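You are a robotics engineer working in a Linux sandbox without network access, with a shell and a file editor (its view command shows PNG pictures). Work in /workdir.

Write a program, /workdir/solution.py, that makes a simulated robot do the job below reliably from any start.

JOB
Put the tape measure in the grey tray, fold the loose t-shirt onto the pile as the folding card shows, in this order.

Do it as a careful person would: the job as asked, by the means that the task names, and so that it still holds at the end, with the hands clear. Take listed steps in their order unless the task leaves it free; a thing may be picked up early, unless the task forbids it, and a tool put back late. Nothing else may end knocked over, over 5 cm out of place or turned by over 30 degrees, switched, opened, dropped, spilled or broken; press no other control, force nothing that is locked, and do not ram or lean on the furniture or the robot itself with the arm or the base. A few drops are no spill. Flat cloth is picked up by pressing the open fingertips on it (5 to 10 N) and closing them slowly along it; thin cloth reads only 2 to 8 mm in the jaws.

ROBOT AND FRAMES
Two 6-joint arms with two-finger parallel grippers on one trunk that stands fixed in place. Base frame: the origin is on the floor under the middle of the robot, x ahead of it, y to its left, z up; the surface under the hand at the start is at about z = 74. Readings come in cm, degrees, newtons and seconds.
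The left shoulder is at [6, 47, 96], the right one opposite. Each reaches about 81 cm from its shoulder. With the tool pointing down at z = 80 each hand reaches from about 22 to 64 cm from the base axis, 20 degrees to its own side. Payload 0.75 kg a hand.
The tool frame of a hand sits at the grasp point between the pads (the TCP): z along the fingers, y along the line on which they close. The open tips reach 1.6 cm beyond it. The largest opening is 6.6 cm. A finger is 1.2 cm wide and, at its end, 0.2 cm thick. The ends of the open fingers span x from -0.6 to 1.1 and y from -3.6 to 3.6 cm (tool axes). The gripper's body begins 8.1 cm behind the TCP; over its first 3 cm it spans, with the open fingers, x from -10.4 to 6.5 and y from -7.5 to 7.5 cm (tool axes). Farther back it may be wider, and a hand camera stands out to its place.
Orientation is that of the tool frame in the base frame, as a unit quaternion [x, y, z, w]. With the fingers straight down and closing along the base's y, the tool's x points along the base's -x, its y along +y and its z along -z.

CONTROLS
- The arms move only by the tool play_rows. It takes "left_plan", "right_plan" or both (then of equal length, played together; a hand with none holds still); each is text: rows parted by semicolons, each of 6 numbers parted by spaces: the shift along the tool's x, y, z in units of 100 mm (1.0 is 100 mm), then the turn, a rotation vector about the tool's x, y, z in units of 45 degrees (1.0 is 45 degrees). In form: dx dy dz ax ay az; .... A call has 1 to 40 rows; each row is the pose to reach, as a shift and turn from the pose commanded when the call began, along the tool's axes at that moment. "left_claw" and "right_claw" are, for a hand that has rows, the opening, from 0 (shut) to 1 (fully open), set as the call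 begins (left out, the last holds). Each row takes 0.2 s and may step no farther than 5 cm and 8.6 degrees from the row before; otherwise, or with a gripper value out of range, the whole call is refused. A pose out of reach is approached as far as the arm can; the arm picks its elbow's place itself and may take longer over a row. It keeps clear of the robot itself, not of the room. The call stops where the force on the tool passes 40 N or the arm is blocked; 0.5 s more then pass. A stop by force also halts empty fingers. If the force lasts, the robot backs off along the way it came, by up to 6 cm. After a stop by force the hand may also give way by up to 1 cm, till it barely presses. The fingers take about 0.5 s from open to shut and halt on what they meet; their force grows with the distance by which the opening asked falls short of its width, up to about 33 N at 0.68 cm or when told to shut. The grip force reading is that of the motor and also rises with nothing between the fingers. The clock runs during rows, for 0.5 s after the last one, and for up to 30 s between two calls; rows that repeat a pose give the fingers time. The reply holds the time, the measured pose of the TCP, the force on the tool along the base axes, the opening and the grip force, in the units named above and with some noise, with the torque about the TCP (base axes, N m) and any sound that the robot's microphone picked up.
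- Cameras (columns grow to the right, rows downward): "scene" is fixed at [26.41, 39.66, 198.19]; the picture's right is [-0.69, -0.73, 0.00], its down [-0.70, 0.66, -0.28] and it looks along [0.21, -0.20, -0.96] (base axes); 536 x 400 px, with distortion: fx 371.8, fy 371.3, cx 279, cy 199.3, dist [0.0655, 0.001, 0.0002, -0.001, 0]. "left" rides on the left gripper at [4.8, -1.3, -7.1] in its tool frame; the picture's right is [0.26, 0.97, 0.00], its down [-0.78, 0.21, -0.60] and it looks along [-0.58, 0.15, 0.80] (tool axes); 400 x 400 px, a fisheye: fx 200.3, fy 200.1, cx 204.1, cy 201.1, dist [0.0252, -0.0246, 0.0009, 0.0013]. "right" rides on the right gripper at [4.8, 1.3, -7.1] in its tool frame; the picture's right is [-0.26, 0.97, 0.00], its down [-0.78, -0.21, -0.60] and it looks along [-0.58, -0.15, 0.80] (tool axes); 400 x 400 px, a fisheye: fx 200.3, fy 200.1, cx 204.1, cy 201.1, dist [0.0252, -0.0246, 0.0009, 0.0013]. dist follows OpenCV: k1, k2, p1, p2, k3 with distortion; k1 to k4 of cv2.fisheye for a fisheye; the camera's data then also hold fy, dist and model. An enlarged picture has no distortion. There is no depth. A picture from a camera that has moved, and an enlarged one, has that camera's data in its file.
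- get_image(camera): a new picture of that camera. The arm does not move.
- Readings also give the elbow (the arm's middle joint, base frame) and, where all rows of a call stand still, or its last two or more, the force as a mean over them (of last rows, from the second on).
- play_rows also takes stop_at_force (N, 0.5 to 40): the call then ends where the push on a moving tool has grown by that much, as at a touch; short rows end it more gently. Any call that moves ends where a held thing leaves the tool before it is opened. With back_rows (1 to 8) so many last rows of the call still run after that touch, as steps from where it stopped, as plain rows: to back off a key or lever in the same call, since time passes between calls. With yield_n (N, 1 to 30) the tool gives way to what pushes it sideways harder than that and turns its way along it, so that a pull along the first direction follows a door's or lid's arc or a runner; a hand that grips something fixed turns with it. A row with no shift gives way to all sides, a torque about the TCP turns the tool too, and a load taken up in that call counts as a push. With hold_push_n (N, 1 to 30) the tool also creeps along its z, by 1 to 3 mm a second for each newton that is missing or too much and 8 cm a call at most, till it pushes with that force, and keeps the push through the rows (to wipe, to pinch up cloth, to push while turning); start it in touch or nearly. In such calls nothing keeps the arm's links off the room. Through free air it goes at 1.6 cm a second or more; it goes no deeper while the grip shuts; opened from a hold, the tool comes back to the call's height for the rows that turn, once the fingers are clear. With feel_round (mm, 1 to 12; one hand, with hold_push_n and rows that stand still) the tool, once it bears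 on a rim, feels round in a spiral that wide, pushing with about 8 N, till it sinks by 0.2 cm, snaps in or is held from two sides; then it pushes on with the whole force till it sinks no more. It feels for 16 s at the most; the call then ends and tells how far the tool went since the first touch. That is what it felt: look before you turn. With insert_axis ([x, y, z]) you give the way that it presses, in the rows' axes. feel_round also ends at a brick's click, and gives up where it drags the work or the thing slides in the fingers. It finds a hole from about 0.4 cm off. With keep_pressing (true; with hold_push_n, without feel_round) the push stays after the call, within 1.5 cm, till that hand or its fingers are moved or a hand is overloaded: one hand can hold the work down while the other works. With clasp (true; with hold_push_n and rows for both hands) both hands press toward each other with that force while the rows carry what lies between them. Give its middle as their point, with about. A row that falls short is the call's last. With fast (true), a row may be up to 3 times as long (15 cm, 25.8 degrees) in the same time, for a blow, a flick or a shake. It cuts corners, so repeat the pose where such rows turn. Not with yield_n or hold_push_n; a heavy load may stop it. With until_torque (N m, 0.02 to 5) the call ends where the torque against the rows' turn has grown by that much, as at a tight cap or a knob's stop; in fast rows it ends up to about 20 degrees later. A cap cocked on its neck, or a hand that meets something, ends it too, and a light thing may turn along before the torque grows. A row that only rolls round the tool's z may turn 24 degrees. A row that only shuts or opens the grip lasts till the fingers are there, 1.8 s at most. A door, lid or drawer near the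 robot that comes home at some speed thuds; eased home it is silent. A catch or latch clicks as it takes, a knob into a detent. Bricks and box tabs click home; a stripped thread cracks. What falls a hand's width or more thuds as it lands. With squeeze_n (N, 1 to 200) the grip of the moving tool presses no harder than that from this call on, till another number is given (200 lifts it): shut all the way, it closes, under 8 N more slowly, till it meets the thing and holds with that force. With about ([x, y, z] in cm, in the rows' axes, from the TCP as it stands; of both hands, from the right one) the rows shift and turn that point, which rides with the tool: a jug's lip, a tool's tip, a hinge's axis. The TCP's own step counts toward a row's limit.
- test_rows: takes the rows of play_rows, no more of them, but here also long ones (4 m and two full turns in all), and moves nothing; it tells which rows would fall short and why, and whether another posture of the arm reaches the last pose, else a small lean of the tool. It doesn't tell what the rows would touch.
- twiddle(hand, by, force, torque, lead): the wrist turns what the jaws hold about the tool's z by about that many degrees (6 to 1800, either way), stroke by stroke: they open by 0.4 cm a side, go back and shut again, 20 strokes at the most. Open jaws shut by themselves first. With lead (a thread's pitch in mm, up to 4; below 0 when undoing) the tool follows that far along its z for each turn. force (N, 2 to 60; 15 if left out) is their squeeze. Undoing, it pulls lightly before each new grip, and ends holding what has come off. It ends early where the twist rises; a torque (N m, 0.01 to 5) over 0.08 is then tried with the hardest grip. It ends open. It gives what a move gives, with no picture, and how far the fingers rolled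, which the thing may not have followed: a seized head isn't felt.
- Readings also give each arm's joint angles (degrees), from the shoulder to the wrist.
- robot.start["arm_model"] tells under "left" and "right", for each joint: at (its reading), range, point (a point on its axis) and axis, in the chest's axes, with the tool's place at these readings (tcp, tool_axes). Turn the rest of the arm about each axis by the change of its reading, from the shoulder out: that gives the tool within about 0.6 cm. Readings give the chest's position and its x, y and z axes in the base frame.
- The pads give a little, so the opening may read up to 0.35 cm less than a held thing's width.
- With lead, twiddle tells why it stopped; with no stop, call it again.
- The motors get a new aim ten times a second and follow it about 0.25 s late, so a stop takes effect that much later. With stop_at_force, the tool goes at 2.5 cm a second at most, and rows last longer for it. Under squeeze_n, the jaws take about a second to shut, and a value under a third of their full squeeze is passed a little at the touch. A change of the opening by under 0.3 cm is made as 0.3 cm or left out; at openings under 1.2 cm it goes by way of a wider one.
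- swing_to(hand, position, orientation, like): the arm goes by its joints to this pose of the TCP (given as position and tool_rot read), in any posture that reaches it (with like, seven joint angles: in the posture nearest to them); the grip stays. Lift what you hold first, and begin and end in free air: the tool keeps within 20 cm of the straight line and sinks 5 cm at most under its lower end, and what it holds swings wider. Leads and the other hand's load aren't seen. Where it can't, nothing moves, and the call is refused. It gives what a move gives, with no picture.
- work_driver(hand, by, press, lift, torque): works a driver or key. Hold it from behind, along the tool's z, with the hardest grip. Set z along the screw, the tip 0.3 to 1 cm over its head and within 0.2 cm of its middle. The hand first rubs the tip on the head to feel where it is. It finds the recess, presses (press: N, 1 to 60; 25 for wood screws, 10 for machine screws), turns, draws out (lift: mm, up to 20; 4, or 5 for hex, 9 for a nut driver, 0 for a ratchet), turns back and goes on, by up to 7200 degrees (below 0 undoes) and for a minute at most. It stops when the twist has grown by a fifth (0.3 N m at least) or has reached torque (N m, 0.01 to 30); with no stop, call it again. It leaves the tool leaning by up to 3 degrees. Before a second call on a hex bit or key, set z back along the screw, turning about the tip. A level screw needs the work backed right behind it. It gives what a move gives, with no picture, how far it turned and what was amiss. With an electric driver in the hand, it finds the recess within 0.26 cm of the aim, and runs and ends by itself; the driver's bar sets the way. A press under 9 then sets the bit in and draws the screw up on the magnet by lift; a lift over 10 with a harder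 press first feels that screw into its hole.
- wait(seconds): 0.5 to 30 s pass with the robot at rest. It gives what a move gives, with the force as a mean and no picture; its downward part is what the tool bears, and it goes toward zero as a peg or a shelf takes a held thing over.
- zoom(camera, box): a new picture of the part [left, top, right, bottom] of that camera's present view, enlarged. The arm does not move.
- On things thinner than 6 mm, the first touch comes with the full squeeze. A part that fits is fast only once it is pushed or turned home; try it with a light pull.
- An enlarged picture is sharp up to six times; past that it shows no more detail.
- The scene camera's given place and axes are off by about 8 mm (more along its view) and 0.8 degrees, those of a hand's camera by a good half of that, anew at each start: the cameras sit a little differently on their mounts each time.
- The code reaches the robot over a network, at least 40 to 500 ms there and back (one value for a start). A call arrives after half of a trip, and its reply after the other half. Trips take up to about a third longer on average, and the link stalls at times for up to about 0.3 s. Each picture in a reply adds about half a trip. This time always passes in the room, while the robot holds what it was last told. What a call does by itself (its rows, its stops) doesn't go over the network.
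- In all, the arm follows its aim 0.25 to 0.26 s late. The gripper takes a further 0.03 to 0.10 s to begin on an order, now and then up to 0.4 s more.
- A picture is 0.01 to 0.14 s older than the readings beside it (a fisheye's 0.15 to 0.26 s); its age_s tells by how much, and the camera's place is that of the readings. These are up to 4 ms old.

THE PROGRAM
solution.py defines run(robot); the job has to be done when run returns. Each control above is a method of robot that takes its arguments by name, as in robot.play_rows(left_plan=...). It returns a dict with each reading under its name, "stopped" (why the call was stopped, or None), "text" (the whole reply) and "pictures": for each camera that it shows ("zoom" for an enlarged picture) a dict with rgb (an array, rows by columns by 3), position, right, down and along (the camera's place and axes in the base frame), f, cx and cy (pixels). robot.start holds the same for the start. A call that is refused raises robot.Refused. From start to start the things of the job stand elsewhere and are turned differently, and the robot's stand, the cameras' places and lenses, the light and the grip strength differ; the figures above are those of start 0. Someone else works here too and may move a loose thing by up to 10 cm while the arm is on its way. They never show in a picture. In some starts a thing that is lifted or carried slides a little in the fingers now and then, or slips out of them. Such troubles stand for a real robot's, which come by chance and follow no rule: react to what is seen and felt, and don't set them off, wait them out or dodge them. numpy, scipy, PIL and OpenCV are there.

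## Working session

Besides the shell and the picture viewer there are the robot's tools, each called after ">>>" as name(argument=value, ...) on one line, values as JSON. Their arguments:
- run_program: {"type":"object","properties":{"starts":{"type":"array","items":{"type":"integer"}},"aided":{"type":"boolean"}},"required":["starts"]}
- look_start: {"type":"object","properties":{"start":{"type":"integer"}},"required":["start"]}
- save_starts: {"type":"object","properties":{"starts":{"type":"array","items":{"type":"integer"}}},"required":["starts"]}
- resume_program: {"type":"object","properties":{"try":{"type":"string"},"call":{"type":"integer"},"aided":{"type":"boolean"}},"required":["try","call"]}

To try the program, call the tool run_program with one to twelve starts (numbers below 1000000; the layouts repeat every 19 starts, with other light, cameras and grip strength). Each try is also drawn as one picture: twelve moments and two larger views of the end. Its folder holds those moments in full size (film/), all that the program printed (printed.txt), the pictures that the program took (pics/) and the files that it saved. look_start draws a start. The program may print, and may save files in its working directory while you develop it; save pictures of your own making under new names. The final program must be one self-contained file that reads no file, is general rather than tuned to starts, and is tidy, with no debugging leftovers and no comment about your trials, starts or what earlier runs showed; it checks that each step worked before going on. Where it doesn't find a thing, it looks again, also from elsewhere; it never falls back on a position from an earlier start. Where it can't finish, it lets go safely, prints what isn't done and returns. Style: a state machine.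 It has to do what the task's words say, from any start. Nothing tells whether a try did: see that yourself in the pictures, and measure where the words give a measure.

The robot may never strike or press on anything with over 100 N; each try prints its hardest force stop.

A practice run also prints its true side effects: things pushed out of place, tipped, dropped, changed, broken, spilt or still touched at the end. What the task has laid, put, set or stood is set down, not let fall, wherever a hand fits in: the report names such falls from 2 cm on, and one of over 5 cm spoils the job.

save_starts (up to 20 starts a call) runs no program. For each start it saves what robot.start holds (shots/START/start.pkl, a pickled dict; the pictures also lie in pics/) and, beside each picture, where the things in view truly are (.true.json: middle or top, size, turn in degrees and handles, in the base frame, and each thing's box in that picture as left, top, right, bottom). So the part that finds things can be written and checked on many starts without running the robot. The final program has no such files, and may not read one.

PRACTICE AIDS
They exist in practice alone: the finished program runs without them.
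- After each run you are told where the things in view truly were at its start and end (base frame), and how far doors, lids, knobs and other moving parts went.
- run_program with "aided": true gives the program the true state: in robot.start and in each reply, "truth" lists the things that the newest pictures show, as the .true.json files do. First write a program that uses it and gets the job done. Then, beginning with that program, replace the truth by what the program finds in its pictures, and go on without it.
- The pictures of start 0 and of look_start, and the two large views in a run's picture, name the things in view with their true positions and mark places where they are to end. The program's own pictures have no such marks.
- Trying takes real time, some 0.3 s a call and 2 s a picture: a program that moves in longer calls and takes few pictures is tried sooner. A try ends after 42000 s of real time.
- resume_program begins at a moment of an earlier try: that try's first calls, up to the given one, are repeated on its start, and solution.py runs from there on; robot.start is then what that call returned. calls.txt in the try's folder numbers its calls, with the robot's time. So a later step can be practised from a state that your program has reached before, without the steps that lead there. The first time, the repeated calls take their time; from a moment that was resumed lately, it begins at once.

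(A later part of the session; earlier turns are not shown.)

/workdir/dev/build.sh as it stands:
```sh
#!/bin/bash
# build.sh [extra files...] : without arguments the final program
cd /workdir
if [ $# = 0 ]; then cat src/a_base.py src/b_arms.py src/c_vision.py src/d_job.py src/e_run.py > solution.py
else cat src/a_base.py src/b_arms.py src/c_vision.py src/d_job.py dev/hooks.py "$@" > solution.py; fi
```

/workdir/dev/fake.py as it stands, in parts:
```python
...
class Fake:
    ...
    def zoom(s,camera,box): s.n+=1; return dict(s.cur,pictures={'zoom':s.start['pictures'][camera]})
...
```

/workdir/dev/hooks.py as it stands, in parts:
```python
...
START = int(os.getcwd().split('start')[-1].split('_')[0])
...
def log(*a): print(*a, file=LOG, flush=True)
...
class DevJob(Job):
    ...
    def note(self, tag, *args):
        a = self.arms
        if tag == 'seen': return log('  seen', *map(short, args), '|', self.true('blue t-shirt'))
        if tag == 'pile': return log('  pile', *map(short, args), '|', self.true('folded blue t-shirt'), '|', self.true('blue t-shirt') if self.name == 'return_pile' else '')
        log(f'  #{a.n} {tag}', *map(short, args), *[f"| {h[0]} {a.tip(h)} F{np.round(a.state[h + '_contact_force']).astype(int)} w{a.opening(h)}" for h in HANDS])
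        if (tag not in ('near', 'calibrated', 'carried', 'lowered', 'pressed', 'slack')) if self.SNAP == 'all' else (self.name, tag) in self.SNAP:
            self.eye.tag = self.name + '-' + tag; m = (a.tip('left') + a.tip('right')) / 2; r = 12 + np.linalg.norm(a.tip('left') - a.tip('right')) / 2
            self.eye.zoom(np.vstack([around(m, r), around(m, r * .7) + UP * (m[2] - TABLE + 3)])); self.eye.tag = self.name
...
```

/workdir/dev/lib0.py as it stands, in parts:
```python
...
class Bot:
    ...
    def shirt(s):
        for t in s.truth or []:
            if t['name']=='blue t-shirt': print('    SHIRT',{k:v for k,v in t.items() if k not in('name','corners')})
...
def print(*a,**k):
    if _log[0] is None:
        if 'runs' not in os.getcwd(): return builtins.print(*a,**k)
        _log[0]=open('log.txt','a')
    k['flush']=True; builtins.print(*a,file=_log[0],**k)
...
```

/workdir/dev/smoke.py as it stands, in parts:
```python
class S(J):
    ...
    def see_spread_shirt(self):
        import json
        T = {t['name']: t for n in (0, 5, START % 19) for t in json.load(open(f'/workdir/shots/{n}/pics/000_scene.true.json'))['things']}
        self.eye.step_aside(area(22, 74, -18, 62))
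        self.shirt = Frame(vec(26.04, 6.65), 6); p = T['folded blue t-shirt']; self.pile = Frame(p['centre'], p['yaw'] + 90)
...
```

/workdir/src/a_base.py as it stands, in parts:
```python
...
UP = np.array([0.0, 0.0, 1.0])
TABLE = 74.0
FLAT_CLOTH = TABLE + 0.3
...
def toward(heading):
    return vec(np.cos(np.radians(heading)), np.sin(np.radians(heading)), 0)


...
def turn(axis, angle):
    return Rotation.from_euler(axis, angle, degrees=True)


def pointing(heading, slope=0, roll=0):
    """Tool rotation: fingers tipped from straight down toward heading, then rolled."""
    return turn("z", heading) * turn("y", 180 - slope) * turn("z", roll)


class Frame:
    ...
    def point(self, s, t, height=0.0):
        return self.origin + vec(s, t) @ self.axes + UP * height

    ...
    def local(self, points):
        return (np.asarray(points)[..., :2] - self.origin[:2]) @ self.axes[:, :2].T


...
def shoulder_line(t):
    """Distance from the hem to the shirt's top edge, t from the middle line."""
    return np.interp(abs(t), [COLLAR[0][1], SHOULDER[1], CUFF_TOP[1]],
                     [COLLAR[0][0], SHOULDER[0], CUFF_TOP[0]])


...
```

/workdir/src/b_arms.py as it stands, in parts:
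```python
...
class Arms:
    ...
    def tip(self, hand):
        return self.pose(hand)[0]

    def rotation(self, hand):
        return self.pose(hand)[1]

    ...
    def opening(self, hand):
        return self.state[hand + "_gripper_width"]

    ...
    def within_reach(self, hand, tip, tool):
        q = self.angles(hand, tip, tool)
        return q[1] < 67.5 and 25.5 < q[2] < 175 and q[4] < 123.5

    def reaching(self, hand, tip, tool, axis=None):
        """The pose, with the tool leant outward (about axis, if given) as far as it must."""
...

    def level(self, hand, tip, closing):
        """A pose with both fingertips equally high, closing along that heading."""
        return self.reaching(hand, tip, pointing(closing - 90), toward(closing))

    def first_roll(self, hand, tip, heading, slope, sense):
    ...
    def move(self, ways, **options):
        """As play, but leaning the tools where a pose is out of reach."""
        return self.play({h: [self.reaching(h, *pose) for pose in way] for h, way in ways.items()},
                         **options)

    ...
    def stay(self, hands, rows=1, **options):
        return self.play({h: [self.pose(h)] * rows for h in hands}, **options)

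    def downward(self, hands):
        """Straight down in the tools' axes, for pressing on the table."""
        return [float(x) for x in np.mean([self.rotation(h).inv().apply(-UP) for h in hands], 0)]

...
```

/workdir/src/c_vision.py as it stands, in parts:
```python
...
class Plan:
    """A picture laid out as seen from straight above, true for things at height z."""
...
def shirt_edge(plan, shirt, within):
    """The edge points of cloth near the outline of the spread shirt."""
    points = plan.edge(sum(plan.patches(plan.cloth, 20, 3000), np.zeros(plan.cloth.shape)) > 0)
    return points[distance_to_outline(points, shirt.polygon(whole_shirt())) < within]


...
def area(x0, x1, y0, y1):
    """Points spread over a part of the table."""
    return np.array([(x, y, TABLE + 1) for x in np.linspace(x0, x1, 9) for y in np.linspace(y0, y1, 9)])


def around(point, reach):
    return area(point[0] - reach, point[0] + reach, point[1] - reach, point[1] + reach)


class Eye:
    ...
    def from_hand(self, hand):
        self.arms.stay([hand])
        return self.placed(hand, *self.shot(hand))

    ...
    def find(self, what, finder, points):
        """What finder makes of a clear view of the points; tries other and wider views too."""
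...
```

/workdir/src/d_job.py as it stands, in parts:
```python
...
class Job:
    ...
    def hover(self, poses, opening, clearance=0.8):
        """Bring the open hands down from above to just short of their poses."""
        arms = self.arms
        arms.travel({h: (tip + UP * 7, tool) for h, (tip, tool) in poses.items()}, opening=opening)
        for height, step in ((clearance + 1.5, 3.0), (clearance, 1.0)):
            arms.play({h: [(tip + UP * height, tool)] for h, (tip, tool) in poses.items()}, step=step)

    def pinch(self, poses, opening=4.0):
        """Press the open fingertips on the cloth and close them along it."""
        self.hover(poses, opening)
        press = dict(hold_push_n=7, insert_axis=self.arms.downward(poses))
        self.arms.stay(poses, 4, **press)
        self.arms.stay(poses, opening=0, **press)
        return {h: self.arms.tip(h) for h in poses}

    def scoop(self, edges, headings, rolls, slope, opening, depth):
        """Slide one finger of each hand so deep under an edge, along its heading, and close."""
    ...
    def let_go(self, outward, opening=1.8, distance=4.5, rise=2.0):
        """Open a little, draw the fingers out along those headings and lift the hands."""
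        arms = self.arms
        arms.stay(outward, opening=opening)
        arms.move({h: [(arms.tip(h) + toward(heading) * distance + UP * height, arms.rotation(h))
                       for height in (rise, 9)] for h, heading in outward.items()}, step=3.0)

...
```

View /tmp/m.png

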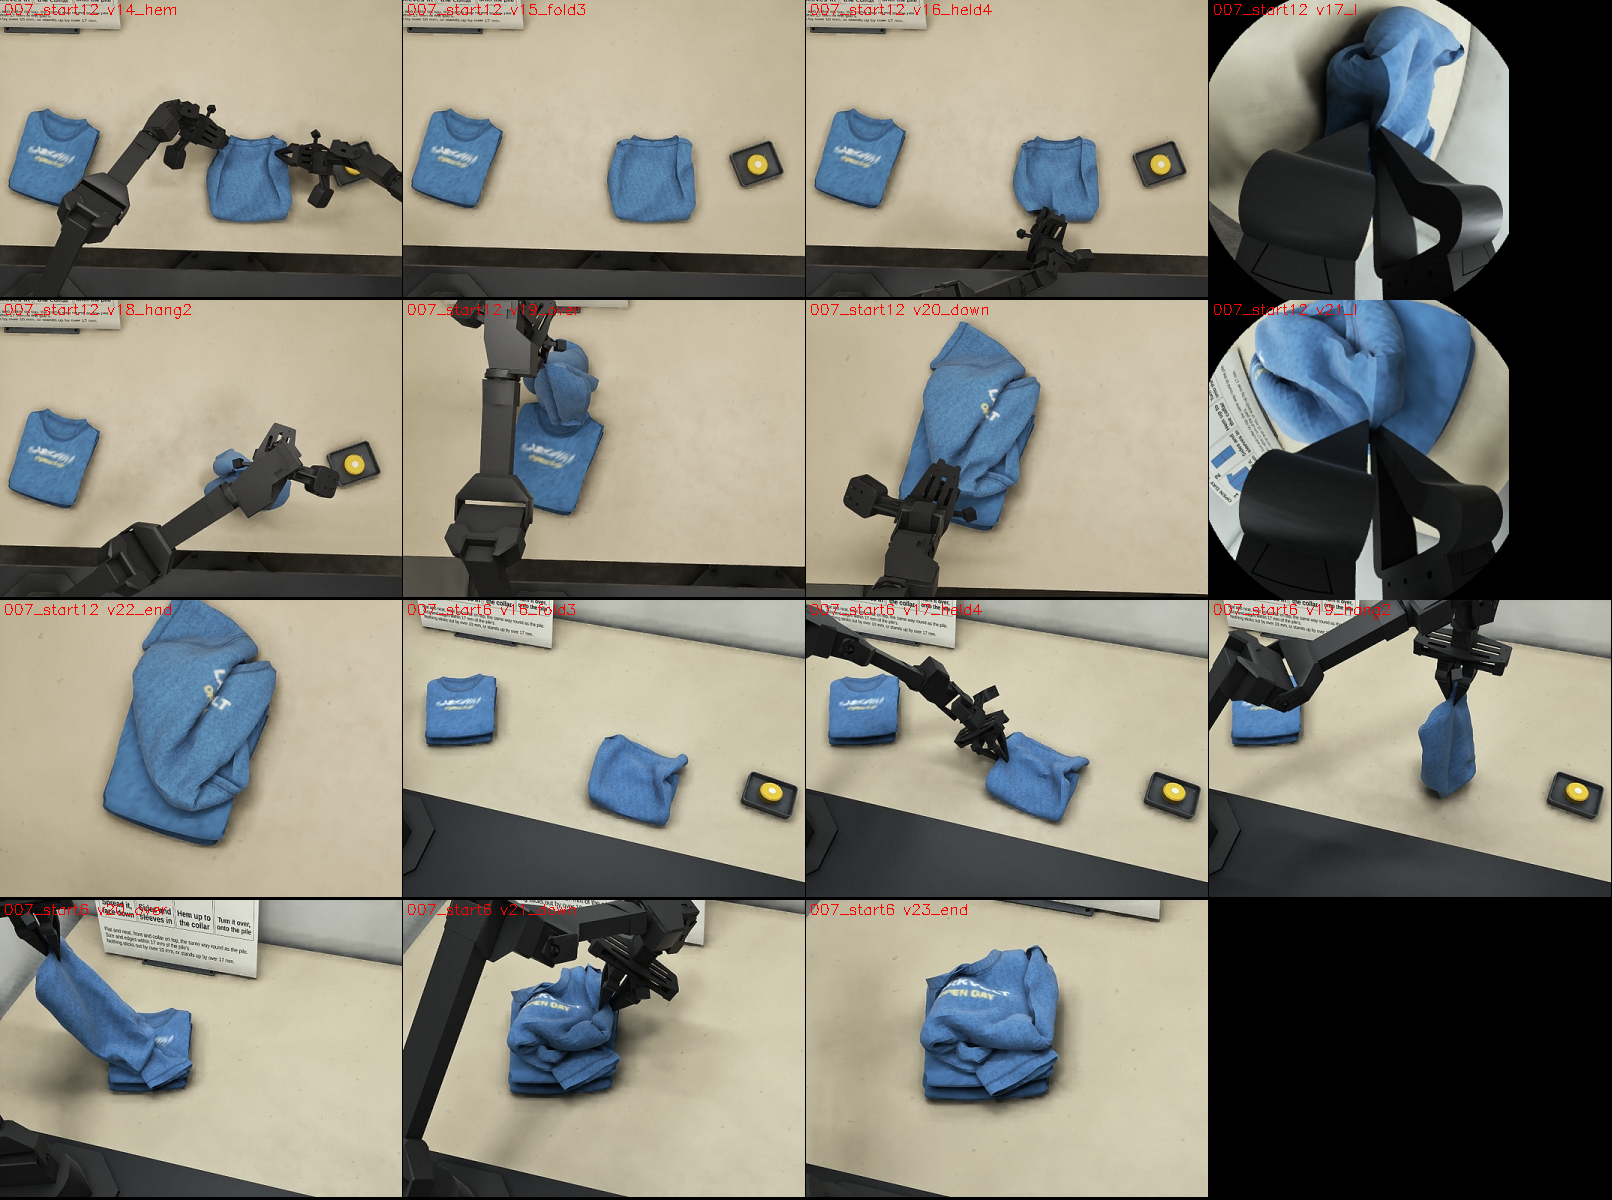

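```bash
cd /workdir; cat runs/008_start0/log.txt 2>/dev/null | cut -c1-220 | head -40; cat runs/008_start5/log.txt 2>/dev/null | cut -c1-220 | head -24; grep -n "def push" -A28 runs/008_start0/solution.py | head -70; cat dev/smoke.py dev/fake.py
```

```text
    SHIRT {'centre': [49.1, 9.0, 74.2], 'top_z': 74.8, 'own_corners': [[24.3, 23.2, 74.2], [27.8, -9.9, 74.2], [63.2, -14.9, 74.3], [57.9, 35.3, 74.3]], 'lies_open': 1.0, 'neck': [69.3, 11.2, 74.2]}
    SHIRT {'centre': [49.1, 9.0, 74.2], 'top_z': 74.8, 'own_corners': [[24.3, 23.2, 74.2], [27.8, -9.9, 74.2], [63.2, -14.9, 74.3], [57.9, 35.3, 74.3]], 'lies_open': 1.0, 'neck': [69.3, 11.2, 74.2]}
start [([41.7, 47.0, 77.1], -89.0, 0), ([41.6, 47.4, 75.0], -91.0, 0)]
#6 low t=11.8 real=3 stop=None
    l tip=[42.64 34.95 74.9 ] z=[ 0.01  0.01 -1.  ] F=[0.9, -0.6, 2.3] w=6.59 g=0.0
    r tip=[ 13.94 -71.55  98.04] z=[ 0. -0. -1.] F=[0.4, -4.7, 0.9] w=6.59 g=0.1
#7 push t=13.6 real=6 stop=None
    l tip=[41.57 40.46 74.03] z=[-0.01 -0.02 -1.  ] F=[4.7, -4.5, 0.9] w=6.59 g=0.1
    r tip=[ 13.93 -71.53  98.02] z=[ 0. -0. -1.] F=[1.2, -3.8, 0.4] w=6.59 g=0.0
#8 push t=15.6 real=9 stop=None
    l tip=[41.37 49.68 74.07] z=[-0.01 -0.   -1.  ] F=[2.7, -0.6, -4.6] w=6.59 g=0.1
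    r tip=[ 13.93 -71.52  98.02] z=[ 0. -0. -1.] F=[1.1, -4.0, 0.6] w=6.59 g=0.0
#9 push t=17.1 real=6 stop=None
    l tip=[41.34 55.34 74.67] z=[-0.01  0.   -1.  ] F=[-1.9, -0.5, -1.1] w=6.59 g=0.0
    r tip=[ 13.92 -71.51  98.02] z=[ 0. -0. -1.] F=[0.4, -3.5, 0.2] w=6.59 g=0.1
    SHIRT {'centre': [49.1, 9.0, 74.2], 'top_z': 74.8, 'own_corners': [[24.3, 23.2, 74.2], [27.8, -9.9, 74.2], [63.2, -14.9, 74.3], [57.9, 35.3, 74.3]], 'lies_open': 1.0, 'neck': [69.3, 11.2, 74.2]}
    SHIRT {'centre': [49.1, 9.0, 74.2], 'top_z': 74.8, 'own_corners': [[24.3, 23.2, 74.2], [27.8, -9.9, 74.2], [63.2, -14.9, 74.3], [57.9, 35.3, 74.3]], 'lies_open': 1.0, 'neck': [69.3, 11.2, 74.2]}
    SHIRT {'centre': [49.1, 9.0, 74.2], 'top_z': 74.8, 'own_corners': [[24.3, 23.2, 74.2], [27.8, -9.9, 74.2], [63.2, -14.9, 74.3], [57.9, 35.3, 74.3]], 'lies_open': 1.0, 'neck': [69.3, 11.2, 74.2]}
left [([39.7, 66.0, 77.1], -81.0, 0), ([40.0, 65.8, 75.0], -83.0, 0)]
#18 low t=30.4 real=3 stop=None
    l tip=[38.2  78.24 74.93] z=[ 0.01  0.01 -1.  ] F=[-0.2, 0.1, 2.2] w=6.59 g=0.1
    r tip=[ 14.04 -71.97  98.06] z=[ 0.  0. -1.] F=[-1.4, 4.0, -1.8] w=6.59 g=0.1
#19 push t=32.2 real=6 stop=None
    l tip=[38.04 73.76 74.34] z=[-0.    0.01 -1.  ] F=[0.9, 10.7, 8.0] w=6.59 g=0.2
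    r tip=[ 14.04 -71.99  98.08] z=[ 0.  0. -1.] F=[-1.4, 3.2, -0.9] w=6.59 g=0.2
#20 push t=34.2 real=7 stop=None
    l tip=[39.85 65.01 74.22] z=[-0.01 -0.   -1.  ] F=[3.3, 8.3, 1.2] w=6.59 g=0.1
    r tip=[ 14.05 -72.01  98.1 ] z=[ 0.  0. -1.] F=[-1.2, 2.9, -0.4] w=6.59 g=0.1
#21 push t=35.7 real=5 stop=None
    l tip=[40.99 58.67 74.13] z=[-0.01 -0.01 -1.  ] F=[6.0, 3.1, -2.8] w=6.59 g=0.1
    r tip=[ 14.04 -72.01  98.13] z=[ 0.  0. -1.] F=[-1.0, 3.1, -1.3] w=6.59 g=0.0
    SHIRT {'centre': [49.1, 9.0, 74.2], 'top_z': 74.8, 'own_corners': [[24.3, 23.2, 74.2], [27.8, -9.9, 74.2], [63.2, -14.9, 74.3], [57.9, 35.3, 74.3]], 'lies_open': 1.0, 'neck': [69.3, 11.2, 74.2]}
    SHIRT {'centre': [49.1, 9.0, 74.2], 'top_z': 74.8, 'own_corners': [[24.3, 23.2, 74.2], [27.8, -9.9, 74.2], [63.2, -14.9, 74.3], [57.9, 35.3, 74.3]], 'lies_open': 1.0, 'neck': [69.3, 11.2, 74.2]}
    SHIRT {'centre': [49.1, 9.0, 74.2], 'top_z': 74.8, 'own_corners': [[24.3, 23.2, 74.2], [27.8, -9.9, 74.2], [63.2, -14.9, 74.3], [57.9, 35.3, 74.3]], 'lies_open': 1.0, 'neck': [69.3, 11.2, 74.2]}
back [([44.0, 48.6, 77.1], -77.0, 0)]
#31 press t=50.7 real=4 stop=None
    l tip=[44.54 48.76 78.28] z=[ 0.02  0.   -1.  ] F=[1.4, 0.0, 2.9] w=6.59 g=0.1
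    r tip=[ 13.98 -72.05  97.91] z=[-0. -0. -1.] F=[1.1, -1.5, 0.6] w=6.59 g=0.1
#32 slid t=53.4 real=10 stop=None
    l tip=[44.52 59.9  77.69] z=[-0.   -0.01 -1.  ] F=[-4.6, -3.9, 7.1] w=6.59 g=0.1
    SHIRT {'centre': [49.1, 9.0, 74.2], 'top_z': 74.8, 'own_corners': [[24.3, 23.2, 74.2], [27.8, -9.9, 74.2], [63.2, -14.9, 74.3], [57.9, 35.3, 74.3]], 'lies_open': 1.0, 'neck': [69.3, 11.2, 74.2]}
    SHIRT {'centre': [49.1, 9.0, 74.2], 'top_z': 74.8, 'own_corners': [[24.3, 23.2, 74.2], [27.8, -9.9, 74.2], [63.2, -14.9, 74.3], [57.9, 35.3, 74.3]], 'lies_open': 1.0, 'neck': [69.3, 11.2, 74.2]}
start [([42.2, 49.8, 77.1], -75.0, 0), ([42.0, 50.7, 75.0], -78.0, 0)]
#6 low t=11.4 real=3 stop=None
    l tip=[46.17 38.2  75.92] z=[ 0.02  0.01 -1.  ] F=[1.3, -0.6, 1.9] w=6.6 g=0.2
    r tip=[ 13.78 -71.92  97.86] z=[-0.  0. -1.] F=[1.1, -2.6, -1.2] w=6.6 g=0.1
#7 push t=13.2 real=6 stop=None
    l tip=[43.27 44.35 74.79] z=[-0.01 -0.01 -1.  ] F=[7.1, -2.0, -1.5] w=6.6 g=0.0
    r tip=[ 13.78 -71.92  97.87] z=[-0.  0. -1.] F=[0.4, -2.2, -1.3] w=6.6 g=0.0
#8 push t=14.9 real=8 stop=None
    l tip=[41.56 51.52 75.28] z=[-0.01 -0.01 -1.  ] F=[6.9, 0.6, -4.1] w=6.6 g=0.2
    r tip=[ 13.77 -71.93  97.88] z=[-0.  0. -1.] F=[1.0, -2.6, -0.6] w=6.6 g=0.0
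#9 push t=16.6 real=7 stop=None
    l tip=[39.83 57.89 75.41] z=[-0. -0. -1.] F=[2.3, 1.1, -4.2] w=6.6 g=0.0
    r tip=[ 13.77 -71.94  97.89] z=[-0.  0. -1.] F=[0.9, -2.0, -0.8] w=6.6 g=0.0
    SHIRT {'centre': [49.1, 9.0, 74.2], 'top_z': 74.8, 'own_corners': [[24.3, 23.2, 74.2], [27.8, -9.9, 74.2], [63.2, -14.9, 74.3], [57.9, 35.3, 74.3]], 'lies_open': 1.0, 'neck': [69.3, 11.2, 74.2]}
    SHIRT {'centre': [49.1, 9.0, 74.2], 'top_z': 74.8, 'own_corners': [[24.3, 23.2, 74.2], [27.8, -9.9, 74.2], [63.2, -14.9, 74.3], [57.9, 35.3, 74.3]], 'lies_open': 1.0, 'neck': [69.3, 11.2, 74.2]}
    SHIRT {'centre': [49.1, 9.0, 74.2], 'top_z': 74.8, 'own_corners': [[24.3, 23.2, 74.2], [27.8, -9.9, 74.2], [63.2, -14.9, 74.3], [57.9, 35.3, 74.3]], 'lies_open': 1.0, 'neck': [69.3, 11.2, 74.2]}
left [([37.3, 68.3, 77.1], -77.0, 0), ([37.5, 67.9, 75.0], -77.0, 0)]
#18 low t=28.6 real=4 stop=None
    l tip=[34.94 80.72 75.82] z=[ 0.    0.01 -1.  ] F=[-0.4, -0.1, 2.7] w=6.6 g=0.2
    r tip=[ 14.   -72.    98.08] z=[ 0. -0. -1.] F=[-1.4, 1.6, -2.2] w=6.6 g=0.1
#19 push t=30.4 real=5 stop=None
    l tip=[35.66 73.73 74.53] z=[-0.01 -0.01 -1.  ] F=[5.5, 5.7, -4.0] w=6.6 g=0.0
12:    def push(f,sg,dist,w,z):
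13-        r=ori(f.a+90*(1 if v%2 else -1)); p=f(0,-sg*12.0,z); d=hd(f.a+90)*sg
14-        goto(b,{'left':(p+UP*9,r)},left_claw=w/6.6); both(b,{'left':[(p,r)]},step=2.5); b.show('low')
15-        for i in range(3):
16-            both(b,{'left':[(p+d*(2.5+dist)*(i+1)/3,r)]},step=1.5); b.show('push')
17-        snap(b,'pushed',(45,52,76),26); b.cam('left')
18-        q=b.tip('left'); both(b,{'left':[(q-d*2,r),(q-d*2+UP*9,r)]})
19-    z={0:.5,1:1.0,2:1.5}[v%3]
20-    f=see('start'); push(f,1,18,6.5,z)
21-    f=see('left'); push(f,-1,16,6.5,z)
22-    f=see('back'); n={0:5,1:8,2:12}[v%3]
23-    r=ori(f.a+90); goto(b,{'left':(f(0,0,12),r)},left_claw=1); both(b,{'left':[(f(0,0,5),r)]},step=2.5)
24-    b.still('left',5,hold_push_n=n); b.show('press'); q=b.tip('left')
25-    b.tips({'left':[(q+V(0,12,0),rz(20)*r)]},step=1.2,ang=4,hold_push_n=n); b.show('slid')
26-    both(b,{'left':[(b.tip('left')+UP*9,b.rot('left'))]})
27-    see('pressed')
class S(J):
    def holding(self, hands=HANDS): return True
    def see_cloth(self, height, shape, sizes):
        self.eye.step_aside(area(25, 68, -18, 32))
        P = np.array(shape(*sizes)); pts = np.vstack([np.linspace(a, b, 30) for a, b in zip(P, np.roll(P, -1, 0))])
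        return np.array(sizes, float), 0, pts
    def see_pile(self, near, height=0, leave_out=()): self.eye.step_aside(around(near, 19)); return self.pile
    def calibrate(self):
        self.eye.calibrate = lambda *a: 0
        for h in HANDS: self.arms.joint_error[h] = vec(1, .3, -.3, 3, -1.5, -4); self.arms.offset[h] = vec(.5, -.5, .2)
        Job.calibrate(self); return self.take_tape
    def see_tape_and_tray(self):
        import json
        T = {t['name']: t for n in (0, 5, START % 19) for t in json.load(open(f'/workdir/shots/{n}/pics/000_scene.true.json'))['things']}
        self.tape = at(T['tape measure']['centre'] if self.tries['take_tape'] == 1 else self.tray.origin, TABLE); p = T['grey tray']; self.tray = Frame(p['centre'], p['yaw'])
        global find_tape; find_tape = lambda p: self.tape
    def has_tape(self): return True
    def see_spread_shirt(self):
        import json
        T = {t['name']: t for n in (0, 5, START % 19) for t in json.load(open(f'/workdir/shots/{n}/pics/000_scene.true.json'))['things']}
        self.eye.step_aside(area(22, 74, -18, 62))
        self.shirt = Frame(vec(26.04, 6.65), 6); p = T['folded blue t-shirt']; self.pile = Frame(p['centre'], p['yaw'] + 90)
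def make(robot): return S(robot)
"""Kinematic stand-in that runs solution.py without physics, to catch errors and joint-limit trouble."""
import sys,os,pickle,copy,importlib.util,numpy as np
sys.path.insert(0,'/workdir/dev')
import lib0
from lib0 import Rot,ik
class Fake:
    class Refused(Exception): pass
    def __init__(s,n):
        s.start=pickle.load(open(f'/workdir/shots/{n%19}/start.pkl','rb')); s.cur=dict(s.start); s.n=0
        import json; import glob; s.cur['truth']=[t for f in sorted(glob.glob(f'/workdir/shots/{n%19}/pics/*.true.json'))[::-1]+['/workdir/shots/5/pics/000_scene.true.json','/workdir/shots/0/pics/000_scene.true.json'] for t in json.load(open(f))['things']]
    def play_rows(s,**k):
        s.n+=1; c=dict(s.cur); c["pictures"]={}; c["text"]=""; N=set()
        for h in('left','right'):
            if h+'_claw' in k: c[h+'_gripper_width']=max(0.3,k[h+'_claw']*6.6)
            if h+'_plan' not in k: continue
            rows=np.array([[float(x) for x in r.split()] for r in k[h+'_plan'].split(';')]); N.add(len(rows)); assert len(rows)<=40
            p0=np.array(c[h+'_position']); r0=Rot.from_quat(c[h+'_tool_rot']); pp,rp=p0,r0; f=3 if k.get('fast') else 1; jr=c[h+'_joint angles']; m=-1 if h=='left' else 1; qp=np.array([m*jr[0],jr[1],jr[3],m*jr[4],jr[5],m*jr[6]]); warn=set()
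            for i,row in enumerate(rows):
                p=p0+r0.apply(row[:3]*10); r=r0*Rot.from_rotvec(row[3:]*45,degrees=True)
                assert np.linalg.norm(p-pp)<=5*f+1e-6,('step',s.n,h,np.linalg.norm(p-pp)); assert np.degrees((rp.inv()*r).magnitude())<=8.6*f+1e-6,('turn',s.n,h)
                for u in(.25,.5,.75,1):
                    q=ik(h,pp+(p-pp)*u,rp*Rot.from_rotvec((rp.inv()*r).as_rotvec()*u))
                    if q is None: warn.add('far'); continue
                    alt=[q.copy(),q*[1,1,1,1,-1,1]+[0,0,0,180,0,180]]
                    for a in alt:
                        for j in(3,5): a[j]=qp[j]+(a[j]-qp[j]+180)%360-180
                    q=min(alt,key=lambda a:np.abs(a-qp).sum())
                    if q[1]>70: warn.add('shoulder')
                    if q[4]>126 or q[4]<-105: warn.add('pitch')
                    if abs(q[3]-qp[3])>10: warn.add('singular')
                    if abs(q[3])>168: warn.add('roll1')
                    if abs(q[5])>168: warn.add('roll2')
                    qp=q
                pp,rp=p,r
            m=-1 if h=='left' else 1; c[h+'_joint angles']=[m*qp[0],qp[1],0,qp[2],m*qp[3],qp[4],m*qp[5]]
            if warn: sys.stderr.write(f'call {s.n} {h} {warn} end {pp.round(1)} q {qp.round()}\n')
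            c[h+'_position']=list(pp); c[h+'_tool_rot']=list(rp.as_quat())
        assert len(N)==1; c['clock']=round(c['clock']+0.2*N.pop()+0.7,1); s.cur=c; return c
    def get_image(s,camera): s.n+=1; return dict(s.cur,pictures={camera:s.start['pictures'][camera]})
    def zoom(s,camera,box): s.n+=1; return dict(s.cur,pictures={'zoom':s.start['pictures'][camera]})
    def swing_to(s,hand,position,orientation,like):
        s.n+=1; sys.stderr.write(f'call {s.n} swing {hand}\n'); s.cur=dict(s.cur); s.cur.update({hand+'_position':position,hand+'_tool_rot':orientation,hand+'_joint angles':like}); return s.cur
    def wait(s,seconds): s.n+=1; return s.cur
    def test_rows(s,**k): return dict(s.cur)
if __name__=='__main__':
    for n in map(int,sys.argv[1:]):
        os.makedirs(f'/tmp/fake/runs_start{n}',exist_ok=True); os.chdir(f'/tmp/fake/runs_start{n}'); lib0._log[0]=open('log.txt','w')
        sp=importlib.util.spec_from_file_location('sol','/workdir/solution.py'); m=importlib.util.module_from_spec(sp); sp.loader.exec_module(m)
        f=Fake(n); sys.stderr.write(f'--- {n}\n'); m.run(f); sys.stderr.write(f'    clock {f.cur["clock"]}\n')
```

```bash
cd /workdir; grep -h -B1 "robot's body" runs/012_start*/log.txt | cut -c1-250 | head -20; grep -h "pinched |" runs/012_start*/log.txt | cut -c1-150; python3 - <<'E'
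import pickle
s=pickle.load(open('shots/0/start.pkl','rb'))
print(s.keys()); print(s['arm_model']['right'])
E
```

```text
  shirt [23.7  7.1] 8.0 pile [48.1 48.1] centre=[50.3,47.0,77.1] yaw=-81.0 centre=[50.3,47.9,75.0] yaw=-83.0 lane 8.5
  ! #55 play_rows None right hand out of reach, approached as far as the arm can: row 3 (row 3: the arm would meet the robot's body; short by 0.8 cm and 0.0 degrees)
--
  shirt [24.6  7.4] 10.9 pile [48.  48.3] centre=[50.3,47.0,77.1] yaw=-81.0 centre=[50.3,47.9,75.0] yaw=-83.0 lane 8.5
  ! #68 play_rows None right hand out of reach, approached as far as the arm can: row 2 (row 2: the arm would meet the robot's body; short by 0.6 cm and 0.0 degrees)
--
  shirt [25.7  7.1] 6.8 pile [44.5 50.5] centre=[46.3,49.5,77.1] yaw=-72.0 centre=[46.1,50.2,75.0] yaw=-75.0 lane 8.5
  ! #42 play_rows None right hand out of reach, approached as far as the arm can: row 3 (row 3: the arm would meet the robot's body; short by 0.4 cm and 0.0 degrees)
--
  shirt [26.1  6.8] 5.4 pile [39.5 48.1] centre=[39.8,47.8,77.1] yaw=-81.0 centre=[39.8,48.7,75.0] yaw=-83.0 lane 8.5
  ! #42 play_rows None right hand out of reach, approached as far as the arm can: row 2 (row 2: the arm would meet the robot's body; short by 0.6 cm and 0.0 degrees)
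--
  shirt [26.   6.6] 6.4 pile [42.2 50.5] centre=[43.4,49.6,77.1] yaw=-95.0 centre=[43.2,49.5,75.0] yaw=-98.0 lane 8.5
  ! #42 play_rows None right hand out of reach, approached as far as the arm can: row 1 (row 1: the arm would meet the robot's body; short by 0.8 cm and 0.0 degrees)
--
  #46 raised | l [65.8 21.3 75.7] F[ 5 -3 -5] w0.36 | r [24.8 16.8 75.9] F[ 6 15 -4] w0.0
  ! #48 play_rows None right hand out of reach, approached as far as the arm can: row 2 (row 2: the arm would meet the robot's body; short by 0.4 cm and 1.0 degrees)
--
  shirt [26.7  7.1] 6.8 pile [42.3 50.5] centre=[43.4,49.6,77.1] yaw=-95.0 centre=[43.2,49.5,75.0] yaw=-98.0 lane 8.5
  ! #55 play_rows None right hand out of reach, approached as far as the arm can: row 3 (row 3: the arm would meet the robot's body; short by 0.6 cm and 0.0 degrees)
  #44 pinched | l [65.5 22.1 74.7] F[-16   8   7] w0.41 | r [25.9 18.4 74.4] F[2 0 8] w0.24
  #44 pinched | l [65.5 21.1 74.7] F[ 5 -4 10] w0.41 | r [26.  17.3 74.5] F[4 6 8] w0.22
  #44 pinched | l [65.7 21.5 76.6] F[ 3 -1  0] w0.0 | r [24.9 18.  74.5] F[ 5 12  1] w0.26
  #57 pinched | l [63.6 22.6 74.8] F[-21  10   7] w0.44 | r [22.3 17.6 75.7] F[ 0 -3  9] w0.0
  #70 pinched | l [63.9 24.5 76. ] F[-29  12   7] w0.0 | r [23.2 18.  74.8] F[4 8 7] w0.0
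  #44 pinched | l [66.1 21.6 75.1] F[-25  12   8] w0.41 | r [25.7 17.5 74.1] F[-1 -3  8] w0.22
  #44 pinched | l [66.6 20.  75. ] F[ 2 -2 11] w0.39 | r [26.7 17.1 74.8] F[ -3 -12  10] w0.24
  #44 pinched | l [67.  20.6 75. ] F[-3  0 10] w0.41 | r [26.  16.9 74.6] F[ 0 -4  9] w0.23
  #44 pinched | l [66.9 19.9 75.1] F[-6  1 10] w0.35 | r [27.6 17.4 74.7] F[ 0 -1 10] w0.3
  #44 pinched | l [66.7 20.2 74.8] F[-8  4 11] w0.41 | r [26.1 17.6 74.7] F[2 4 6] w0.22
  #44 pinched | l [65.7 20.7 74.7] F[ 0 -1 10] w0.37 | r [25.7 17.7 74.3] F[ 1 -2  7] w0.33
  #44 pinched | l [66.5 20.8 74.7] F[10 -6  7] w0.39 | r [25.  17.2 74.5] F[ -4 -11   7] w0.0
  #57 pinched | l [67.1 21.5 74.7] F[-6  2 10] w0.34 | r [26.1 18.1 74.7] F[-1 -5 11] w0.1
  #44 pinched | l [66.1 20.9 74.9] F[ 1 -2  8] w0.39 | r [25.4 16.9 74.6] F[-1 -2  2] w0.14
  #59 pinched | l [66.2 22.8 74.9] F[ 8 -5  9] w0.65 | r [25.9 16.7 74.6] F[3 5 3] w0.0
dict_keys(['stopped', 'text', 'clock', 'left_position', 'left_tool_rot', 'left_contact_force', 'left_wrist_torque', 'left_gripper_width', 'left_finger_force', 'left_joint angles', 'left_elbow', 'right_position', 'right_tool_rot', 'right_contact_force', 'right_wrist_torque', 'right_gripper_width', 'right_finger_force', 'right_joint angles', 'right_elbow', 'chest position', 'chest axes', 'pictures', 'arm_model'])
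{'at': [37.61, 14.1, 0.0, 85.76, 0.2, 80.97, 37.35], 'range': [[-175.0, 175.0], [-104.0, 70.0], [0.0, 0.0], [2.0, 178.0], [-175.0, 175.0], [-105.0, 126.0], [-175.0, 175.0]], 'point': [[6.0, -47.0, -4.8], [6.0, -47.0, 0.0], [6.0, -47.0, 0.0], [16.37, -39.01, 27.64], [31.97, -26.99, 24.22], [39.78, -20.97, 22.51], [39.64, -21.04, 12.04]], 'axis': [[0.0, 0.0, 1.0], [-0.6103, 0.7922, 0.0], [0.0, 0.0, 0.0], [-0.6103, 0.7922, 0.0], [0.7805, 0.6013, -0.1712], [-0.6098, 0.7925, 0.0034], [-0.0135, -0.0061, -0.9999]], 'slides': [False, False, False, False, False, False, False], 'tcp': [39.52, -21.1, 2.54], 'tool_axes': [[-0.9999, -0.0032, 0.0128], [-0.0033, 1.0, -0.0061], [-0.0127, -0.0061, -0.9999]]}
```

View /workdir/runs/012_start37/film/04_56s.png

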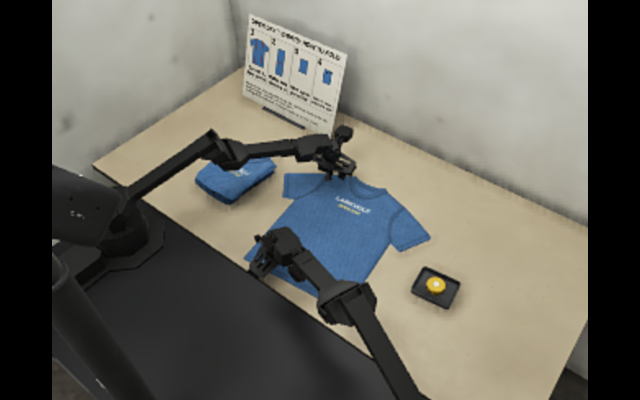

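```bash
cd /workdir; python3 - <<'E'
import re
p='src/b_arms.py'; s=open(p).read()
s=s.replace("return q[1] < 67.5 and 25.5 < q[2] < 175 and q[4] < 123.5","return q[1] < 67.5 and 38 < q[2] < 175 and q[4] < 123.5")
s=s.replace('''    def level(self, hand, tip, closing):
        """A pose with both fingertips equally high, closing along that heading."""
        return self.reaching(hand, tip, pointing(closing - 90), toward(closing))
''','''    def level(self, hand, tip, closing, tilt=0):
        """A pose closing along that heading, with the rear fingertip lower only by tilt."""
        tool = pointing(closing, tilt, 90)
        return self.reaching(hand, tip, tool, tool.apply([0, 1, 0]))
''')
open(p,'w').write(s)
E
cat > dev/v_13.py <<'E'
KINDS = {'a': ('pinch', 0, 4, 0.8, 7), 'b': ('pinch', 7, 4, 0.8, 7), 'c': ('pinch', 15, 4, 0.8, 7), 'd': ('pinch', 7, 6, 1.8, 7), 'e': ('scoop', 35, 3, 2.5, 5), 'f': ('pinch', 3, 5, 1.2, 13)}
class J(DevJob):
    def hem(self, t):
        def finder(picture):
            pts = self.shirt.local(shirt_edge(Plan(picture, FLAT_CLOTH), self.shirt, 5))
            pts = pts[(abs(pts[:, 1] - t) < 1.5) & (pts[:, 0] < 6)]
            return np.median(pts[:, 0]) if len(pts) > 4 else None
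        return self.eye.find('hem', finder, area(24, 44, -14, 26))
    def spread_face_down(self):
        arms = self.arms
        self.see_spread_shirt(); shirt = self.shirt; top = shoulder_line(10) - 1.8
        self.pinch({'left': arms.level('left', shirt.point(top, 10), shirt.heading + 90)}); self.note('pinched')
        arms.move({'left': [(shirt.point(top + 1, 10, 4), arms.rotation('left')), (shirt.point(top + 7.5, 10, 3), arms.rotation('left'))]}, step=2.0); self.note('pulled')
        self.let_go({'left': 170}, 3.0, 1.0, 3)
        self.see_spread_shirt(); shirt = self.shirt
        for i, t in enumerate((10, 3.5, -3.5, -10)):
            kind = 'abcdef'[(START + [0, 2, 4, 1 + 2 * (START // 6 % 2)][i]) % 6]; how, tilt, opening, deep, push = KINDS[kind]
            s = self.hem(t); log(f'TRIAL {i} {kind} t={t} hem s={s:.1f}')
            def rel(): return shirt.local(arms.tip('right')) - (s, t), round(arms.tip('right')[2] - TABLE, 1), 'tilt', round(np.degrees(np.arcsin(arms.rotation('right').apply([0, 1, 0])[2])), 1)
            if how == 'pinch':
                tool = pointing(shirt.heading, tilt, 90) * turn('y', 0)
                tool = max((tool * turn('y', a) for a in (25, -25)), key=lambda r: r.apply(UP)[1])
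                pose = arms.reaching('right', shirt.point(s + deep, t, opening / 2 * np.sin(np.radians(tilt))), tool, tool.apply([0, 1, 0]))
                self.hover({'right': pose}, opening); a = rel()
                press = dict(hold_push_n=push, insert_axis=arms.downward(['right']))
                arms.stay(['right'], 4, **press); b = rel()
                arms.stay(['right'], opening=0, **press); log('   ', *a, '|', *b, '|', *rel(), 'w', arms.opening('right'))
            else:
                self.scoop({'right': shirt.point(s, t)}, {'right': shirt.heading + 35}, {'right': 90}, tilt, opening, deep); log('   ', *rel(), 'w', arms.opening('right'))
            w = arms.opening('right')
            arms.move({'right': [(shirt.point(s + 2.5, t, 8), pointing(shirt.heading, 15, 90))]}, step=3.0)
            p = self.eye.from_hand('right'); name = f'h{i}_{kind}_{w:.2f}_{arms.opening("right"):.2f}'
            cv2.imwrite(name + '.png', p['rgb'][:, :, ::-1]); pickle.dump(dict(pic=p, tip=arms.tip('right'), shirt=(shirt.origin, shirt.heading), s=s, t=t), open(name + '.pkl', 'wb'))
            self.eye.tag = f'up{i}{kind}'; self.eye.zoom(around(shirt.point(s + 4, t, 2), 14)); self.eye.tag = 'hem'
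            if i < 3:
                arms.move({'right': [(shirt.point(s + deep - 0.8, t, 1.5), pointing(shirt.heading, 15, 90))]}, step=3.0)
                self.let_go({'right': shirt.heading - 130}, 2.0, 2.5, 2.5)
def make(robot): return J(robot)
E
cat > /tmp/sm.py <<'E'
J.hem = lambda self, t: 0
E
dev/build.sh dev/v_13.py dev/smoke.py /tmp/sm.py; python3 dev/fake.py 31 2>&1 | tail; tail -22 /tmp/fake/runs_start31/log.txt | cut -c1-200; dev/build.sh dev/v_13.py
```

```text
call 75 right {'roll2'} end [27.5  2.6 77.2] q [ 73.  48.  72. -20.  56. 171.]
call 76 right {'roll2'} end [26.1  0.5 86.2] q [ 73.  35.  78. -19.  64. 169.]
call 77 right {'roll2'} end [26.8 -4.5 83.3] q [ 72.  22. 115. -60.  23. 176.]
call 78 right {'roll2'} end [26.8 -4.2 78.3] q [ 72.  30. 115. -80.  20. 198.]
call 79 right {'roll2'} end [26.8 -4.2 76.8] q [ 72.  32. 115. -87.  19. 205.]
call 80 right {'roll2'} end [26.8 -4.2 76.8] q [ 72.  32. 115. -87.  19. 205.]
call 81 right {'roll2'} end [30.1 -1.6 76.8] q [ 69.  36. 106. -72.  19. 187.]
call 82 right {'roll2'} end [30.1 -1.6 76.8] q [ 69.  36. 106. -72.  19. 187.]
call 83 right {'roll2'} end [30.1 -3.8 83.7] q [ 67.  33.  88. -20.  55. 165.]
    clock 100.1
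  #17 calibrated 0 | l [44.7 20.9 88. ] F[-1  1  0] w6.61 | r [44.7 -3.1 88. ] F[0 0 0] w6.61
  joints {l:[ 1.   0.3 -0.3  3.  -1.5 -4. ] r:[ 1.   0.3 -0.3  3.  -1.5 -4. ]}
== take_tape #17 t=16.5 real=0
  #22 near [ 34.1 -13.6  74. ] [ 34.1 -13.6  74. ] | l [44.7 20.9 88. ] F[-1  1  0] w6.61 | r [ 34.1 -13.6  76.8] F[0 0 0] w6.6
== put_tape #24 t=26.1 real=0
  #26 carried | l [44.7 20.9 88. ] F[-1  1  0] w6.61 | r [ 44.3 -25.5  77.9] F[0 0 0] w0.3
  #28 lowered 75.0 | l [44.7 20.9 88. ] F[-1  1  0] w6.61 | r [ 44.3 -25.5  75. ] F[0 0 0] w0.3
== take_tape #30 t=34.5 real=0
== spread_face_down #30 t=34.5 real=0
  #36 pinched | l [65.7 20.9 74.8] F[-1  1  0] w0.3 | r [ 26.6 -22.5  96. ] F[0 0 0] w6.0
  #37 pulled | l [73.2 21.7 77. ] F[-1  1  0] w0.3 | r [ 26.6 -22.5  96. ] F[0 0 0] w6.0
TRIAL 0 b t=10 hem s=0.0
    [0.8 0. ] 1.0 tilt 7.0 | [0.8 0. ] 1.0 tilt 7.0 | [0.8 0. ] 1.0 tilt 7.0 w 0.3
TRIAL 1 d t=3.5 hem s=0.0
    [1.8 0. ] 1.2 tilt 7.0 | [1.8 0. ] 1.2 tilt 7.0 | [1.8 0. ] 1.2 tilt 7.0 w 0.3
TRIAL 2 f t=-3.5 hem s=0.0
    [1.2 0. ] 0.9 tilt 3.0 | [1.2 0. ] 0.9 tilt 3.0 | [1.2 0. ] 0.9 tilt 3.0 w 0.3
TRIAL 3 e t=-10 hem s=0.0
  #80 pressed | l [41.9 72.2 96. ] F[-1  1  0] w3.0 | r [26.7 -3.6 75.3] F[0 0 0] w3.0
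  #81 slid | l [41.9 72.2 96. ] F[-1  1  0] w3.0 | r [30.  -0.8 75.3] F[0 0 0] w3.0
    [3.1 2.2] 1.3 tilt 35.0 w 0.3
end 100.1 1
```

```bash
cd /workdir; sed -i "s/pointing(shirt.heading, tilt, 90) \* turn('y', 0)/pointing(shirt.heading, tilt, -90)/; s/pointing(shirt.heading, 15, 90)/pointing(shirt.heading, 15, -90)/g; s/{'right': 90}, tilt/{'right': -90}, tilt/" dev/v_13.py
dev/build.sh dev/v_13.py dev/smoke.py /tmp/sm.py; python3 dev/fake.py 31 32 33 2>&1 | tail; dev/build.sh dev/v_13.py
```

```text
--- 31
    clock 99.5
--- 32
    clock 98.9
--- 33
    clock 96.4
```

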